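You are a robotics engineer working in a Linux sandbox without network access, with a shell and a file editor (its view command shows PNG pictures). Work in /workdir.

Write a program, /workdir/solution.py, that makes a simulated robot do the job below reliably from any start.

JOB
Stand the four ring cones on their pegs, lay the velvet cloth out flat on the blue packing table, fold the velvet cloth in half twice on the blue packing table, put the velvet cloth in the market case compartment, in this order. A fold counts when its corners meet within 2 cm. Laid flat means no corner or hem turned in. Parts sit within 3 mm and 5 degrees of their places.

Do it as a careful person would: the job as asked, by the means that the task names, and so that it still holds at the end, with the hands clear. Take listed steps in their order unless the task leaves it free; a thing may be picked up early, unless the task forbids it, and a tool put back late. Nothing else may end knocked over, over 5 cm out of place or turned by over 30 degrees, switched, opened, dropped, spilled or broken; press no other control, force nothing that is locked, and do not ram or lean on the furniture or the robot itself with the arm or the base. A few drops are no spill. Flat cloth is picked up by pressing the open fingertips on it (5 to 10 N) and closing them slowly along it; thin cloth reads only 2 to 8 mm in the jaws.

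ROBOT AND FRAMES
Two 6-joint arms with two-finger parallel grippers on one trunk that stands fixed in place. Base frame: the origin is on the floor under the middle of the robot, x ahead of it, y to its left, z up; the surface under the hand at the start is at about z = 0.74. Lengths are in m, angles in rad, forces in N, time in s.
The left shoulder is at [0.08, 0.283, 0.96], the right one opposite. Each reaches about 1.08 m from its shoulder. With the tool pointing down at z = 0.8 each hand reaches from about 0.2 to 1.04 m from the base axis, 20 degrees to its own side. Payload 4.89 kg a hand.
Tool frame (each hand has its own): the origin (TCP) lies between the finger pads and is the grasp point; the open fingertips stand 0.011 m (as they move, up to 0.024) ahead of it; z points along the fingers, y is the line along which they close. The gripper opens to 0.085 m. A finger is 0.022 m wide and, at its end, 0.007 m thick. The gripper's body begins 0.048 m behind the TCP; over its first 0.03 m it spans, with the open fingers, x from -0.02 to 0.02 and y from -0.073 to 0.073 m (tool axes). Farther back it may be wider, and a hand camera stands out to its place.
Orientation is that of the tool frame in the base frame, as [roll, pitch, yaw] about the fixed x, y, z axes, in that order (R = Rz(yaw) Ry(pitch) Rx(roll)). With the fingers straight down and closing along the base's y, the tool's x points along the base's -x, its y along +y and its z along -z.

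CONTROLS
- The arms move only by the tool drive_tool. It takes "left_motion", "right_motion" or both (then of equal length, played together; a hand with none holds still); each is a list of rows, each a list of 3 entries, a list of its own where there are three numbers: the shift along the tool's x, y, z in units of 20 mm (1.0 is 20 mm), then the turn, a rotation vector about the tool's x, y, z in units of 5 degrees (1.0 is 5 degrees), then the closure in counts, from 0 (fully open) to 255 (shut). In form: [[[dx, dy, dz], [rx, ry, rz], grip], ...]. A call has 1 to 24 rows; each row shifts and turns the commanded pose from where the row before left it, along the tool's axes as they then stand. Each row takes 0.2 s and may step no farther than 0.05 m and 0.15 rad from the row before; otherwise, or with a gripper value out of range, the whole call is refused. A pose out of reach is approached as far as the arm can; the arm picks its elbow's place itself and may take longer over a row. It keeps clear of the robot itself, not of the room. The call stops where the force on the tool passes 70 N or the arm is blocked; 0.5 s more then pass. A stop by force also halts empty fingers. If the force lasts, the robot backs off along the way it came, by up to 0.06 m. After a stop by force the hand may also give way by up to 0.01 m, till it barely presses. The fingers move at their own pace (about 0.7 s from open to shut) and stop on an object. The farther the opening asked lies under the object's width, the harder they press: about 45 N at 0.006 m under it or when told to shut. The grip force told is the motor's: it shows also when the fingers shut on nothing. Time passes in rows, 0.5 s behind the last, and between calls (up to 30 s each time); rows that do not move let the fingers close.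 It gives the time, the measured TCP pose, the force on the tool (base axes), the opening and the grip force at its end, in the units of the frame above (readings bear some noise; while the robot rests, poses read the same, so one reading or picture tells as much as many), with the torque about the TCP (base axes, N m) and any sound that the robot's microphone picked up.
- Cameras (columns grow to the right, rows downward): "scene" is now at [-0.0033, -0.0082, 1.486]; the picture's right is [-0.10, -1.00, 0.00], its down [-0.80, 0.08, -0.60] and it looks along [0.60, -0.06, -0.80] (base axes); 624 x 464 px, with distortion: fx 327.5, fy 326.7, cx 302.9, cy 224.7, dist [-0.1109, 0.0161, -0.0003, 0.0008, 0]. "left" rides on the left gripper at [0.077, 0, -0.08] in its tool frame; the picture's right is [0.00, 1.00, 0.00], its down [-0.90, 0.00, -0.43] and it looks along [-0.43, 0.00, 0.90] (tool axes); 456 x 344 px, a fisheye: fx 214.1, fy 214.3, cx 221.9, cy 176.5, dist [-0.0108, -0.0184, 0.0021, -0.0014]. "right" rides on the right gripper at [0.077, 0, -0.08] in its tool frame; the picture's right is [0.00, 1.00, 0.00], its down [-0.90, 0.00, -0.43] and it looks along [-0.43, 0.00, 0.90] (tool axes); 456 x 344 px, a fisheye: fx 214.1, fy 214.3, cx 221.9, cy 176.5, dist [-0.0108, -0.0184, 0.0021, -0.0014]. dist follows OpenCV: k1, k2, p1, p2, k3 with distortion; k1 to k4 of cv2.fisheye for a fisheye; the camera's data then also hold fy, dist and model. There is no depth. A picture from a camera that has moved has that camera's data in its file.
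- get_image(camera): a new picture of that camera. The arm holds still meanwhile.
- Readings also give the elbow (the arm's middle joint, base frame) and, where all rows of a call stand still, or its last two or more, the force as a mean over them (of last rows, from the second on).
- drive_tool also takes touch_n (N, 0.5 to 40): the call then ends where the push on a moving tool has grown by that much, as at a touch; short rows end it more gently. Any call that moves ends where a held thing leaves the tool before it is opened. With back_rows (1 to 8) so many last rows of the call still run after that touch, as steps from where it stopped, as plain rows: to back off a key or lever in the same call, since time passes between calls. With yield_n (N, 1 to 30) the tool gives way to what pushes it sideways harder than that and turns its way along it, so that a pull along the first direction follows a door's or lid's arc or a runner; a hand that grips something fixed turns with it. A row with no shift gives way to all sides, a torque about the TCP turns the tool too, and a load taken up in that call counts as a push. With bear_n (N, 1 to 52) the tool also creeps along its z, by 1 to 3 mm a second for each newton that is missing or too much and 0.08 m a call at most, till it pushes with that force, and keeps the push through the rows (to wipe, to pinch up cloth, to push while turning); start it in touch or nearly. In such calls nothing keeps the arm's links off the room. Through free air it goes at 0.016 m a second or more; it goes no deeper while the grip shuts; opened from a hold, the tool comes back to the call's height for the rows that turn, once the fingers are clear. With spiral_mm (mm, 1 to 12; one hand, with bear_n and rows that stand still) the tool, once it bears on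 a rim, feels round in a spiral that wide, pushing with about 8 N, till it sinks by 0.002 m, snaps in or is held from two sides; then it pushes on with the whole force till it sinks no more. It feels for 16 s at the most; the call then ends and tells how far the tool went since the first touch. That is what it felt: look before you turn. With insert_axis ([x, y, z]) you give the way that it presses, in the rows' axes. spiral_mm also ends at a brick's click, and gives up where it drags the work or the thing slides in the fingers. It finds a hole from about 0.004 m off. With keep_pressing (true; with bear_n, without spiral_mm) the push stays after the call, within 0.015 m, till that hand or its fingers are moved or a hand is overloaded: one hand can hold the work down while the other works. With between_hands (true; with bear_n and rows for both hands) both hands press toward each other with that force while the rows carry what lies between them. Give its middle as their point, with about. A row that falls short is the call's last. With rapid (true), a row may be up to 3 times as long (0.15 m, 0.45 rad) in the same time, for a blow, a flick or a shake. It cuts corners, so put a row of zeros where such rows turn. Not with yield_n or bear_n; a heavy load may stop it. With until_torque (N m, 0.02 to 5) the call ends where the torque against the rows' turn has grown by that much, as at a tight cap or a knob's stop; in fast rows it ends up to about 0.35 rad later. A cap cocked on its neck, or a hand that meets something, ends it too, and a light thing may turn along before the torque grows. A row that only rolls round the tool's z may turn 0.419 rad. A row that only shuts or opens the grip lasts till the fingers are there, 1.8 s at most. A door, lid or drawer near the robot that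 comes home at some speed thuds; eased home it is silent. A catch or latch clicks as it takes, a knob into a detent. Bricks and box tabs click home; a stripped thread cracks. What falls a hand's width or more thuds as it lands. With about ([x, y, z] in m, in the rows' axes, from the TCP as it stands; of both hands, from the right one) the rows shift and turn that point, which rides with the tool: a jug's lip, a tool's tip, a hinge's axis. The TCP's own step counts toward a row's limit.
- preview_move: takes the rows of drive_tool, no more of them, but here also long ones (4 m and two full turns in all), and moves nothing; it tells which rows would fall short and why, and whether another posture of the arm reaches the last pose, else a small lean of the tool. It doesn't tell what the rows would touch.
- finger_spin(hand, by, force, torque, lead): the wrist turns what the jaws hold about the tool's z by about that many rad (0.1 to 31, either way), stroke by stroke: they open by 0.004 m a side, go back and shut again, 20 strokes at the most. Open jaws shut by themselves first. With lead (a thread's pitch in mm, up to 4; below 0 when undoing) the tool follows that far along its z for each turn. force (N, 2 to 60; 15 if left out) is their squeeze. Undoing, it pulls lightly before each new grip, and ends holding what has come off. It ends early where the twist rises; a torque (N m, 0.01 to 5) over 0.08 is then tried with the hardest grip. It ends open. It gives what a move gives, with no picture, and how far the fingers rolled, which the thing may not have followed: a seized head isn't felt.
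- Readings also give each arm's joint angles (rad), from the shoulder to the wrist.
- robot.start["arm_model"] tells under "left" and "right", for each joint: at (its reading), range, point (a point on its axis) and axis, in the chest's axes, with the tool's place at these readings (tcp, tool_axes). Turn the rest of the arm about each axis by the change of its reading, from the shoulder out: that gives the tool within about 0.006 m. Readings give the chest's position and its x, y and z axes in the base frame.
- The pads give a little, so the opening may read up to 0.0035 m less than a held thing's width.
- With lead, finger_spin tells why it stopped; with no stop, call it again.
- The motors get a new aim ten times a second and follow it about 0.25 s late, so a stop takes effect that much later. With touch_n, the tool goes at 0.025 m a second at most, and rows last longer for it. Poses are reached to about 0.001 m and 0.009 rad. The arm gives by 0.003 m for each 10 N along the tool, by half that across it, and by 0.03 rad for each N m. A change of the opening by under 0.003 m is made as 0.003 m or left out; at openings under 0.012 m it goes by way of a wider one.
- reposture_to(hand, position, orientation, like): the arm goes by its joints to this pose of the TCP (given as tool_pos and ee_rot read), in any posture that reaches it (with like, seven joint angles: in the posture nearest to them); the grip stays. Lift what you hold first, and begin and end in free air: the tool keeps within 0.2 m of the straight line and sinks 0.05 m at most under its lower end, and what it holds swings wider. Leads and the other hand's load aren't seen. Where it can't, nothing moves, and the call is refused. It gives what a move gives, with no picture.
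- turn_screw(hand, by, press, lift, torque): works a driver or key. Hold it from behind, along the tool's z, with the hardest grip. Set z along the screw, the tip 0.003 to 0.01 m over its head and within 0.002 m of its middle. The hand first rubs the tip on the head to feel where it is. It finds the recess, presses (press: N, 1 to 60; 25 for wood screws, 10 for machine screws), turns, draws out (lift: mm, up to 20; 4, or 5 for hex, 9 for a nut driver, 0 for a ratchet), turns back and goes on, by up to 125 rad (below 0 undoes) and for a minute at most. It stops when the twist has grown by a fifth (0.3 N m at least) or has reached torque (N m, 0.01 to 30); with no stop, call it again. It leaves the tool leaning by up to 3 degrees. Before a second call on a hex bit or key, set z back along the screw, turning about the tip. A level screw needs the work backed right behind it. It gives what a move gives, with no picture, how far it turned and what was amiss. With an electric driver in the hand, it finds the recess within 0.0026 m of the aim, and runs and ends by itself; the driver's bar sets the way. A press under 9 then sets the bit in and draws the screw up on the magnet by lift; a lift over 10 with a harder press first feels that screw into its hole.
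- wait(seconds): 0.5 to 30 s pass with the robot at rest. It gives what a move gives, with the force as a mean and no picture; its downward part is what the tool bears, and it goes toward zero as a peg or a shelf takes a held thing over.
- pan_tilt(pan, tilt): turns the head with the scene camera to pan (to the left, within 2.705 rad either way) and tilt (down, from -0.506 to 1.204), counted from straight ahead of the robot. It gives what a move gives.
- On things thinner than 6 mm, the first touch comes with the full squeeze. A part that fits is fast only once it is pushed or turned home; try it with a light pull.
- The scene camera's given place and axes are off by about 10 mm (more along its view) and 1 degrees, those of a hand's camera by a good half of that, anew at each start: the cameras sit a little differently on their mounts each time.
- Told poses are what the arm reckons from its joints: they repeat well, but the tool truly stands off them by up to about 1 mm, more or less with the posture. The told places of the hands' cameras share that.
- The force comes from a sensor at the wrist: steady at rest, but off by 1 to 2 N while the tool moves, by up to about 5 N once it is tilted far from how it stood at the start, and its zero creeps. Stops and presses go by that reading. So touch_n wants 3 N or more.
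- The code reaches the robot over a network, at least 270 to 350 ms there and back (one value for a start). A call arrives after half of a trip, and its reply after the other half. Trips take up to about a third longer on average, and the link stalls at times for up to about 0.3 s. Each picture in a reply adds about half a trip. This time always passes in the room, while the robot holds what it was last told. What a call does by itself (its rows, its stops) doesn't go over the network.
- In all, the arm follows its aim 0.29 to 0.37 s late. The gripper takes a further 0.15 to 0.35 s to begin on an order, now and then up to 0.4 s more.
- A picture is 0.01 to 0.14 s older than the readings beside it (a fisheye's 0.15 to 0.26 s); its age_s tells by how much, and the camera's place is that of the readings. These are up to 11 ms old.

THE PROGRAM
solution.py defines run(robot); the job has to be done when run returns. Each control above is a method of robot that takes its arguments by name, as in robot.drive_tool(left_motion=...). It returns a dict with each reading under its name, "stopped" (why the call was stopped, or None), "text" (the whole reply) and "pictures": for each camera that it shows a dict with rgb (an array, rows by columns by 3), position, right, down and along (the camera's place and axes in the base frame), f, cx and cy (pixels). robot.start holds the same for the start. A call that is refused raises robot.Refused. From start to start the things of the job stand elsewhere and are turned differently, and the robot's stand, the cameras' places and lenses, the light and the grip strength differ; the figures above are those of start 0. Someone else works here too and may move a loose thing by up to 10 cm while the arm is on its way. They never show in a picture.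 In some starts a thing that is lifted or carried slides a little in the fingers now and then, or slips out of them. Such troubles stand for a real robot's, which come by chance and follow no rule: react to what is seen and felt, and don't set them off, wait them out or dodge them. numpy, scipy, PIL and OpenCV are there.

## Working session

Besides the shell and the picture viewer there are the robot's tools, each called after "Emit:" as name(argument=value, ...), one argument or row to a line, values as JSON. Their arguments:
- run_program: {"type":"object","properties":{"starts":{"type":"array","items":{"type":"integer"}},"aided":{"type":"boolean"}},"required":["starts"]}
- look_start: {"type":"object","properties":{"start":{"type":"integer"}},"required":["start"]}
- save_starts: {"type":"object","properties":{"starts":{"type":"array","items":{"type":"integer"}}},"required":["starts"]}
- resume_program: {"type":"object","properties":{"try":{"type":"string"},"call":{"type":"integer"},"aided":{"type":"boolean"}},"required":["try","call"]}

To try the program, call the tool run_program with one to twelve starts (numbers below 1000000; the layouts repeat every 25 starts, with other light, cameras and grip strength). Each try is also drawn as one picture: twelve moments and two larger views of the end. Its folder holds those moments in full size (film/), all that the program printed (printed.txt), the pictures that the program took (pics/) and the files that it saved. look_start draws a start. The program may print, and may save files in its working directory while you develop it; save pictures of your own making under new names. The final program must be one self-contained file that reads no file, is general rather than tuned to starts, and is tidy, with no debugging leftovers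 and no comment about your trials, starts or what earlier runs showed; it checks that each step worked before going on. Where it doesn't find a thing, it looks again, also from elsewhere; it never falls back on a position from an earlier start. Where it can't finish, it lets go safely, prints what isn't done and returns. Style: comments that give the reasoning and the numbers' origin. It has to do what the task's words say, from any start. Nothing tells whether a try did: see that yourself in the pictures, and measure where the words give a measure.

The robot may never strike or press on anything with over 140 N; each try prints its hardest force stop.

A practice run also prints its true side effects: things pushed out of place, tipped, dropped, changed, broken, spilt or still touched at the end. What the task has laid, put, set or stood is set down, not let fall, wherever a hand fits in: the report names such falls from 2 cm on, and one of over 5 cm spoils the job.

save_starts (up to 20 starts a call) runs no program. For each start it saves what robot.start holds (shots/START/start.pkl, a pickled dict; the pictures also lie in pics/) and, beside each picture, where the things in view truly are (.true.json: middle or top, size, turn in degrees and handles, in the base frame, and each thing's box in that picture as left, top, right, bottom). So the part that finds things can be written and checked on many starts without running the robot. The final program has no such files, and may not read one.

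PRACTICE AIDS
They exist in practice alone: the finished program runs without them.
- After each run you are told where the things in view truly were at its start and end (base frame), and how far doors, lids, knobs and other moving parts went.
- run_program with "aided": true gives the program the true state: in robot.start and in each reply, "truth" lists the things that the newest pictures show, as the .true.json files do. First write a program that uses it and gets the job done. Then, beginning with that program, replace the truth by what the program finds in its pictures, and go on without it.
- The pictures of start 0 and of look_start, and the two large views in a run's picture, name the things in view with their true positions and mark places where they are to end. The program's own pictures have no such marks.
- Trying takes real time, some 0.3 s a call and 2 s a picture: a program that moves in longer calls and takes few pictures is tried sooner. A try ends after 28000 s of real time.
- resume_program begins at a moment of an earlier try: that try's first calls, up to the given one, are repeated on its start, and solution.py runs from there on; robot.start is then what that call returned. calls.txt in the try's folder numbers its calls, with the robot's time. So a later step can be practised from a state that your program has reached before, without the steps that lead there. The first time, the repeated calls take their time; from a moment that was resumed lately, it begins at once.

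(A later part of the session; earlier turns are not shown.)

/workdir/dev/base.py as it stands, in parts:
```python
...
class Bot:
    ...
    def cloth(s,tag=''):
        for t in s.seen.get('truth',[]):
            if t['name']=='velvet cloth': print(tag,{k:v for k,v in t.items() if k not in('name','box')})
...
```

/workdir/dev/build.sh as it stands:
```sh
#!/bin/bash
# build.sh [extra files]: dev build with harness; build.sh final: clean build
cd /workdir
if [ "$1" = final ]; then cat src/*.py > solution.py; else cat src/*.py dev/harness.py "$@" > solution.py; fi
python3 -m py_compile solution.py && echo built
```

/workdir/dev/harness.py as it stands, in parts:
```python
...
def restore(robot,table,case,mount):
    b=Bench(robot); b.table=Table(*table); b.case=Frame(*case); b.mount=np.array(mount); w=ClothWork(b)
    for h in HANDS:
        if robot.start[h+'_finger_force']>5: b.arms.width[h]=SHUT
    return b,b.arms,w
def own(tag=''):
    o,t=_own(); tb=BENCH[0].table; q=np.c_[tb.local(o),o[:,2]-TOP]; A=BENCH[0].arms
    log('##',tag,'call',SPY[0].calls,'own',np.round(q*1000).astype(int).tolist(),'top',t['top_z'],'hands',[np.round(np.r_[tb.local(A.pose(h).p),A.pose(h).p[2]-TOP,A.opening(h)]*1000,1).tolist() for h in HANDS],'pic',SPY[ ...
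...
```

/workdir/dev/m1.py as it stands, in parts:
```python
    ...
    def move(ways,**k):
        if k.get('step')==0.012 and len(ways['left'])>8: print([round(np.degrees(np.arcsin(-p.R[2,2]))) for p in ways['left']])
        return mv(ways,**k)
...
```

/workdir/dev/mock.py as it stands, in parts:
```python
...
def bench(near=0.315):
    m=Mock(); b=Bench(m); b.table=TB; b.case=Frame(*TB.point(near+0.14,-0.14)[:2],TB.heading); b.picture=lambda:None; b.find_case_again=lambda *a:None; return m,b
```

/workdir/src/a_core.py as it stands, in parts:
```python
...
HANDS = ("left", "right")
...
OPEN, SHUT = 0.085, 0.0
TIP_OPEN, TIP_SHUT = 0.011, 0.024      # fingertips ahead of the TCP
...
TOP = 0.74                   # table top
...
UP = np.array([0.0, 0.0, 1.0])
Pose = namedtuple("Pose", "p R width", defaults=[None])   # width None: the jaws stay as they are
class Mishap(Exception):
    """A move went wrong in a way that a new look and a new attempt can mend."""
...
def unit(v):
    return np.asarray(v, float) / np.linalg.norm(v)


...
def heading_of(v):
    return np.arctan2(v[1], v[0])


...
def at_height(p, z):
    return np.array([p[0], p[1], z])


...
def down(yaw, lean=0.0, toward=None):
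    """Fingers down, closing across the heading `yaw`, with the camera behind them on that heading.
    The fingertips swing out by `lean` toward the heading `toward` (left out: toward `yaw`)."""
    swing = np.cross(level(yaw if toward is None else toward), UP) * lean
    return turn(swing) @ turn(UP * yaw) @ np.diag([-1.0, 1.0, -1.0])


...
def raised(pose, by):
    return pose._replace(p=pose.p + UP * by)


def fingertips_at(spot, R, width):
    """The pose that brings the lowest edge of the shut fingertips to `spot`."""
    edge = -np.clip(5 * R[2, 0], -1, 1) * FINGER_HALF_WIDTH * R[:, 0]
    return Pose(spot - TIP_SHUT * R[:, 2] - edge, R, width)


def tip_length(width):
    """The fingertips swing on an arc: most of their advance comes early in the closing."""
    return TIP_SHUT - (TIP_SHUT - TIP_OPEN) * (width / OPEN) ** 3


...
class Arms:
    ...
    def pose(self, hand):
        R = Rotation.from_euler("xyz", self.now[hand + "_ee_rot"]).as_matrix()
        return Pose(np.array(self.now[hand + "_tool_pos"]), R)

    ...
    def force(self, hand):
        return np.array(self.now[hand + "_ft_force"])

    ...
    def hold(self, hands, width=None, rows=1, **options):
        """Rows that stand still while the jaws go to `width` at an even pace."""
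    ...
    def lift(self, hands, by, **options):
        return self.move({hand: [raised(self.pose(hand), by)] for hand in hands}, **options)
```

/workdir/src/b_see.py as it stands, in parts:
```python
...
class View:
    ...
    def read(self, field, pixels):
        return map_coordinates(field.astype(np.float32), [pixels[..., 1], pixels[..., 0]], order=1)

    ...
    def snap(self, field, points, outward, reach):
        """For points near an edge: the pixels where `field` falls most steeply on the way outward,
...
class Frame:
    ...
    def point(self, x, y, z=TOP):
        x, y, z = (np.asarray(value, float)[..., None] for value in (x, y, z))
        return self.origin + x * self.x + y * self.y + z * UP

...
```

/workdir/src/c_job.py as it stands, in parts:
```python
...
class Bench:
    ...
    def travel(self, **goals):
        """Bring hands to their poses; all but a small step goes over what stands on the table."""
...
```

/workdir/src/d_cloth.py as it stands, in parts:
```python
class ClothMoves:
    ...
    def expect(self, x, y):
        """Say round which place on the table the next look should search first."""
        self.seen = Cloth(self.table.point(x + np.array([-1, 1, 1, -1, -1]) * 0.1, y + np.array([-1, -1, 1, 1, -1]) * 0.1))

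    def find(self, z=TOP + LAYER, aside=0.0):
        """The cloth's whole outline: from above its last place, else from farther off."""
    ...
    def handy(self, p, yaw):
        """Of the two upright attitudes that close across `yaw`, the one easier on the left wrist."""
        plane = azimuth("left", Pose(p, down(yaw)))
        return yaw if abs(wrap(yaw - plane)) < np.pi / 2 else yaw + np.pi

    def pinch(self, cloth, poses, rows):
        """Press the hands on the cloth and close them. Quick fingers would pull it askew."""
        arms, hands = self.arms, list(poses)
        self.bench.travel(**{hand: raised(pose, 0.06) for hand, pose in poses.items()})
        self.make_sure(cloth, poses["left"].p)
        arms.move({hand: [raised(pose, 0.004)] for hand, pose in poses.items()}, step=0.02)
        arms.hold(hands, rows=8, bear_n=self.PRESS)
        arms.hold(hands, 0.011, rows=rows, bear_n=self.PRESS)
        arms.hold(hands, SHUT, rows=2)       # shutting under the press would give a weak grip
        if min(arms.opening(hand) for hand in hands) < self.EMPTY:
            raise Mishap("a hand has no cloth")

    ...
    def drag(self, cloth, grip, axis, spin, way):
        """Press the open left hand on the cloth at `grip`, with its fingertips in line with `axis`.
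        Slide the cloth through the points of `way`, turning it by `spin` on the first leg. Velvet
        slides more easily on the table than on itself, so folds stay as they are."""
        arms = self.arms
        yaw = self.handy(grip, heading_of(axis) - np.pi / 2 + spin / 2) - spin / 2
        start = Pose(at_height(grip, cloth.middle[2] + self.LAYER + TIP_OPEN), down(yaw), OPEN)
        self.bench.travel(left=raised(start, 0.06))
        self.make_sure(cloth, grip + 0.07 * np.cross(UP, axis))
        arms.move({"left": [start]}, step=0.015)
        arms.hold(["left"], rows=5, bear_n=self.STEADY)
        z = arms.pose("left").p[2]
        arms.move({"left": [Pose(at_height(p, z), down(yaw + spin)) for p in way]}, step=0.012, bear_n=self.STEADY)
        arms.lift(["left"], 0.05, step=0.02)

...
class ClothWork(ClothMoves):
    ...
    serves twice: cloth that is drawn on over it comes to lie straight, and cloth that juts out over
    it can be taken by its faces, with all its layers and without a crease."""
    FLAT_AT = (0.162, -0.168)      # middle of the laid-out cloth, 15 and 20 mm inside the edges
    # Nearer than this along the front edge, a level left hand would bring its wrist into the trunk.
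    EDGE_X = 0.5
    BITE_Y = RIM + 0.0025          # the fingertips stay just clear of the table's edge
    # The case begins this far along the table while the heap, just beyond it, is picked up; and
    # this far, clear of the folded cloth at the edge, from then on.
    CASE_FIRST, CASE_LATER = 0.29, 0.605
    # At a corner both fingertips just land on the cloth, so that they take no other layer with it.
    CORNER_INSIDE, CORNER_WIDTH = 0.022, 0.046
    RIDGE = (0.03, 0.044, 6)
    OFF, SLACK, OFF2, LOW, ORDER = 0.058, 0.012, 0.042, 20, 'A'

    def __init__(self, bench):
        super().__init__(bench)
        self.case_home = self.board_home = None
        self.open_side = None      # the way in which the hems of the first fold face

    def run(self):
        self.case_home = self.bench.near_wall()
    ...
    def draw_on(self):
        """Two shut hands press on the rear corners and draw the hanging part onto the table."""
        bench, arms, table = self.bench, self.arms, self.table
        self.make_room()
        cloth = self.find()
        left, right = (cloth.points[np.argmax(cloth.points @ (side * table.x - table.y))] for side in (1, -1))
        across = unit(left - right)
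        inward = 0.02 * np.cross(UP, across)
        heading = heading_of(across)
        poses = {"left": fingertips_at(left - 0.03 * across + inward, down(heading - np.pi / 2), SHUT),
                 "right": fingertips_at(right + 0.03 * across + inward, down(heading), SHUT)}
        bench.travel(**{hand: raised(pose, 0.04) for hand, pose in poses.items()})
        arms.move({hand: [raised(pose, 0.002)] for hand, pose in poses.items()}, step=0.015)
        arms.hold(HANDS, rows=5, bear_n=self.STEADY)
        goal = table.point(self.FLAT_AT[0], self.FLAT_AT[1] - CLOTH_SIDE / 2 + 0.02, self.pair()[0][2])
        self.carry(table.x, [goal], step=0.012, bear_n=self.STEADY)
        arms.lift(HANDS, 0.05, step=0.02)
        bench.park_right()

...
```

```bash
cd /workdir
python3 - <<'EOF'
s=open('/workdir/src/d_cloth.py').read()
s=s.replace('''    def pinch(self, cloth''','''    def press(self, hands, force):
        """Let the hands creep down till each of them bears on the cloth."""
        for _ in range(5):
            self.arms.hold(hands, rows=6, bear_n=force)
            if min(self.arms.force(hand)[2] for hand in hands) > 0.7 * force:
                return
        raise Mishap("the fingertips didn't meet the cloth")

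    def pinch(self, cloth''')
s=s.replace("        arms.hold(hands, rows=8, bear_n=self.PRESS)\n","        self.press(hands, self.PRESS)\n")
s=s.replace('''        start = Pose(at_height(grip, cloth.middle[2] + self.LAYER + TIP_OPEN), down(yaw), OPEN)''','''        start = Pose(at_height(grip, TOP + 0.006 + tip_length(0.066)), down(yaw), 0.066)''')
s=s.replace('''        arms.hold(["left"], rows=5, bear_n=self.STEADY)
        z = arms''','''        self.press(["left"], self.STEADY)
        z = arms''')
s=s.replace("        arms.hold(HANDS, rows=5, bear_n=self.STEADY)\n","        self.press(HANDS, self.STEADY)\n")
s=s.replace("CASE_FIRST, CASE_LATER = 0.29, 0.605","CASE_FIRST, CASE_LATER = 0.29, 0.645")
s=s.replace("0.058, 0.012, 0.042, 20, 'A'","0.058, 0.012, 0.042, 10, 'A'")
open('/workdir/src/d_cloth.py','w').write(s)
EOF
grep -m1 '^## case \[' runs/037_start16/log.txt; grep '^## case \[' runs/037_start16/log.txt | sed -n '8,10p'; grep -E "^## (draw_on|find)" runs/037_start16/log.txt | sed -n '6,7p' | cut -c1-250
cat > dev/x8.py <<'EOF'
def hp(w,point,outward,centre,width,close,force,wipe=True):
    A=w.arms
    R=down(w.handy(point,heading_of(outward)+np.pi/2))
    start,end=(fingertips_at(point-k*outward+0.003*UP,R,width) for k in (centre+0.034*wipe,centre))
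    w.bench.travel(left=raised(start,0.03)); A.move({'left':[start,end]},step=0.008)
    w.press(['left'],force); own('pressed'); snap('left')
    A.hold(['left'],close,rows=4,bear_n=force); own('closed'); snap('left','right')
    A.hold(['left'],width,rows=4,bear_n=force); own('opened')
    A.lift(['left'],0.04,step=0.02); own('lifted')
def shake(w):
    A=w.arms; p=w.table.point(0.15,-0.15,TOP+0.003+TIP_OPEN); R=down(w.table.heading)
    w.bench.travel(left=Pose(p+0.04*UP,R,OPEN)); A.move({'left':[Pose(p,R)]}); w.press(['left'],4); q=A.pose('left').p
    A.move({'left':[Pose(q+0.008*w.table.y,R),Pose(q,R)]},step=0.004,bear_n=4); A.lift(['left'],0.04); own('shaken')
def dev_run(robot):
    b,A,w=restore(robot,[0.2605,-0.0473,0.7891],[0.746,0.272,0.785],[0.0015,0.0022,-0.0024,0.0078,0.0042,-0.0086]); T=b.table
    w.expect(0.16,-0.17); cloth=w.find()
    b.travel(right=Pose(T.point(0.19,-0.2,TOP+0.07),down(T.heading+0.8,0.8),OPEN))
    d=unit(T.x+T.y); c=T.point(0.302,-0.025)
    hp(w,c,d,0.023,0.036,0.026,5); shake(w)
EOF
dev/build.sh dev/x8.py
```

```text
## case [0.6375 0.1485 0.7669] table [ 0.2607 -0.0447  0.7832] mount [-0.0075  0.0012 -0.0003  0.0031  0.0041 -0.0053] pic 5
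## case [0.878  0.3898 0.7659] table [ 0.2607 -0.0447  0.7832] mount [-0.0075  0.0012 -0.0003  0.0031  0.0041 -0.0053] pic 30
## case [0.8781 0.3902 0.7661] table [ 0.2607 -0.0447  0.7832] mount [-0.0075  0.0012 -0.0003  0.0031  0.0041 -0.0053] pic 43
## case [0.8782 0.3899 0.7657] table [ 0.2607 -0.0447  0.7832] mount [-0.0075  0.0012 -0.0003  0.0031  0.0041 -0.0053] pic 45
## draw_on call 137 own [[308, -317, 1], [13, -322, 1], [5, -25, 6], [285, -29, 22]] open 0.99 top 0.762 
## find call 140 own [[308, -317, 1], [13, -322, 1], [5, -25, 6], [285, -29, 22]] open 0.99 top 0.762 quad [[297, -20], [5, -23], [17, -318], [307, -315]] sides [292, 295, 289, 295] miss 0.014 area 0.0855 pic 32 box [294.0, 301.0]
built
```

Emit:
resume_program(
  try="019_start5",
  call=115,
  aided=true,
)

```text
start 5: the program ran to its end; ended at 349 s after 18 calls; force stops 1, the hardest at 83 N; side effects: none; picture: runs/038_start5/film.png
truly, at the start (base frame, m): market case middle [0.671, 0.18, 0.756], turned -135.0 degrees; ring cone middle [0.9, 0.088, 0.786], turned 141.0 degrees; ring cone middle [0.859, 0.038, 0.786], turned 141.0 degrees; ring cone middle [0.819, -0.012, 0.786], turned 141.0 degrees; ring cone middle [0.778, -0.061, 0.786], turned 141.0 degrees; velvet cloth middle [0.949, 0.301, 0.755], its own corners [[0.97, 0.364, 0.741], [0.883, 0.323, 0.741], [0.879, 0.163, 0.741], [1.029, 0.34, 0.741]], 35% lying open; blue packing table top [0.902, 0.23, 0.74], turned 135.0 degrees; market case compartment top [0.643, 0.152, 0.746], turned -135.0 degrees; grey cone board middle [0.839, 0.013, 0.743], turned -129.0 degrees
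truly, at the end (base frame, m): market case middle [0.746, 0.272, 0.756], turned -135.0 degrees; ring cone middle [0.76, 0.397, 0.786], turned 178.0 degrees; ring cone middle [0.834, 0.323, 0.786], turned 176.0 degrees; ring cone middle [0.87, 0.287, 0.786], turned 137.0 degrees; velvet cloth middle [0.493, -0.056, 0.741], its own corners [[0.703, -0.054, 0.742], [0.496, -0.263, 0.741], [0.282, -0.058, 0.741], [0.491, 0.148, 0.745]], 100% lying open; blue packing table top [0.902, 0.23, 0.74], turned 135.0 degrees; market case compartment top [0.719, 0.245, 0.746], turned -135.0 degrees; grey cone board middle [0.839, 0.013, 0.743], turned -129.0 degrees
CRASH Mishap('stopped in row 13 (left hand): the force on the tool passed its limit at
```

```bash
cd /workdir; ls dev src; wc -l src/*.py; cat dev/build.sh; cat dev/r.sh; cat dev/x8.py
```

```text
dev:
base.py
build.sh
cl.sh
col.py
e1.py
e10.py
e11.py
e12.py
e13.py
e2.py
e3.py
e4.py
e5.py
e6.py
e7.py
e8.py
e9.py
harness.py
lay.py
lg.sh
m1.py
mock.py
mont.py
o.py
old2_d_cloth.py
old_d_cloth.py
oshow.py
plan.py
r.sh
seg.py
show.py
t1.py
t2.py
t3.py
t4.py
t5.py
t6.py
truthlog.py
vs.py
x1.py
x2.py
x3.py
x4.py
x5.py
x6.py
x7.py
x8.py
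xlib.py

src:
a_core.py
b_see.py
c_job.py
cc_cones.py
d_cloth.py
z_run.py
  242 src/a_core.py
  492 src/b_see.py
  188 src/c_job.py
  256 src/cc_cones.py
  456 src/d_cloth.py
    7 src/z_run.py
 1641 total
#!/bin/bash
# build.sh [extra files]: dev build with harness; build.sh final: clean build
cd /workdir
if [ "$1" = final ]; then cat src/*.py > solution.py; else cat src/*.py dev/harness.py "$@" > solution.py; fi
python3 -m py_compile solution.py && echo built
#!/bin/bash
grep '^##' /workdir/runs/$1*/log.txt | sed 's/^## //; s/, /,/g; s/,\[[-0-9.,]*\]\] pic/] pic/; s/ own / /; s/call //' | cut -c1-${2:-170}
def hp(w,point,outward,centre,width,close,force,wipe=True):
    A=w.arms
    R=down(w.handy(point,heading_of(outward)+np.pi/2))
    start,end=(fingertips_at(point-k*outward+0.003*UP,R,width) for k in (centre+0.034*wipe,centre))
    w.bench.travel(left=raised(start,0.03)); A.move({'left':[start,end]},step=0.008)
    w.press(['left'],force); own('pressed'); snap('left')
    A.hold(['left'],close,rows=4,bear_n=force); own('closed'); snap('left','right')
    A.hold(['left'],width,rows=4,bear_n=force); own('opened')
    A.lift(['left'],0.04,step=0.02); own('lifted')
def shake(w):
    A=w.arms; p=w.table.point(0.15,-0.15,TOP+0.003+TIP_OPEN); R=down(w.table.heading)
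    w.bench.travel(left=Pose(p+0.04*UP,R,OPEN)); A.move({'left':[Pose(p,R)]}); w.press(['left'],4); q=A.pose('left').p
    A.move({'left':[Pose(q+0.008*w.table.y,R),Pose(q,R)]},step=0.004,bear_n=4); A.lift(['left'],0.04); own('shaken')
def dev_run(robot):
    b,A,w=restore(robot,[0.2605,-0.0473,0.7891],[0.746,0.272,0.785],[0.0015,0.0022,-0.0024,0.0078,0.0042,-0.0086]); T=b.table
    w.expect(0.16,-0.17); cloth=w.find()
    b.travel(right=Pose(T.point(0.19,-0.2,TOP+0.07),down(T.heading+0.8,0.8),OPEN))
    d=unit(T.x+T.y); c=T.point(0.302,-0.025)
    hp(w,c,d,0.023,0.036,0.026,5); shake(w)
```

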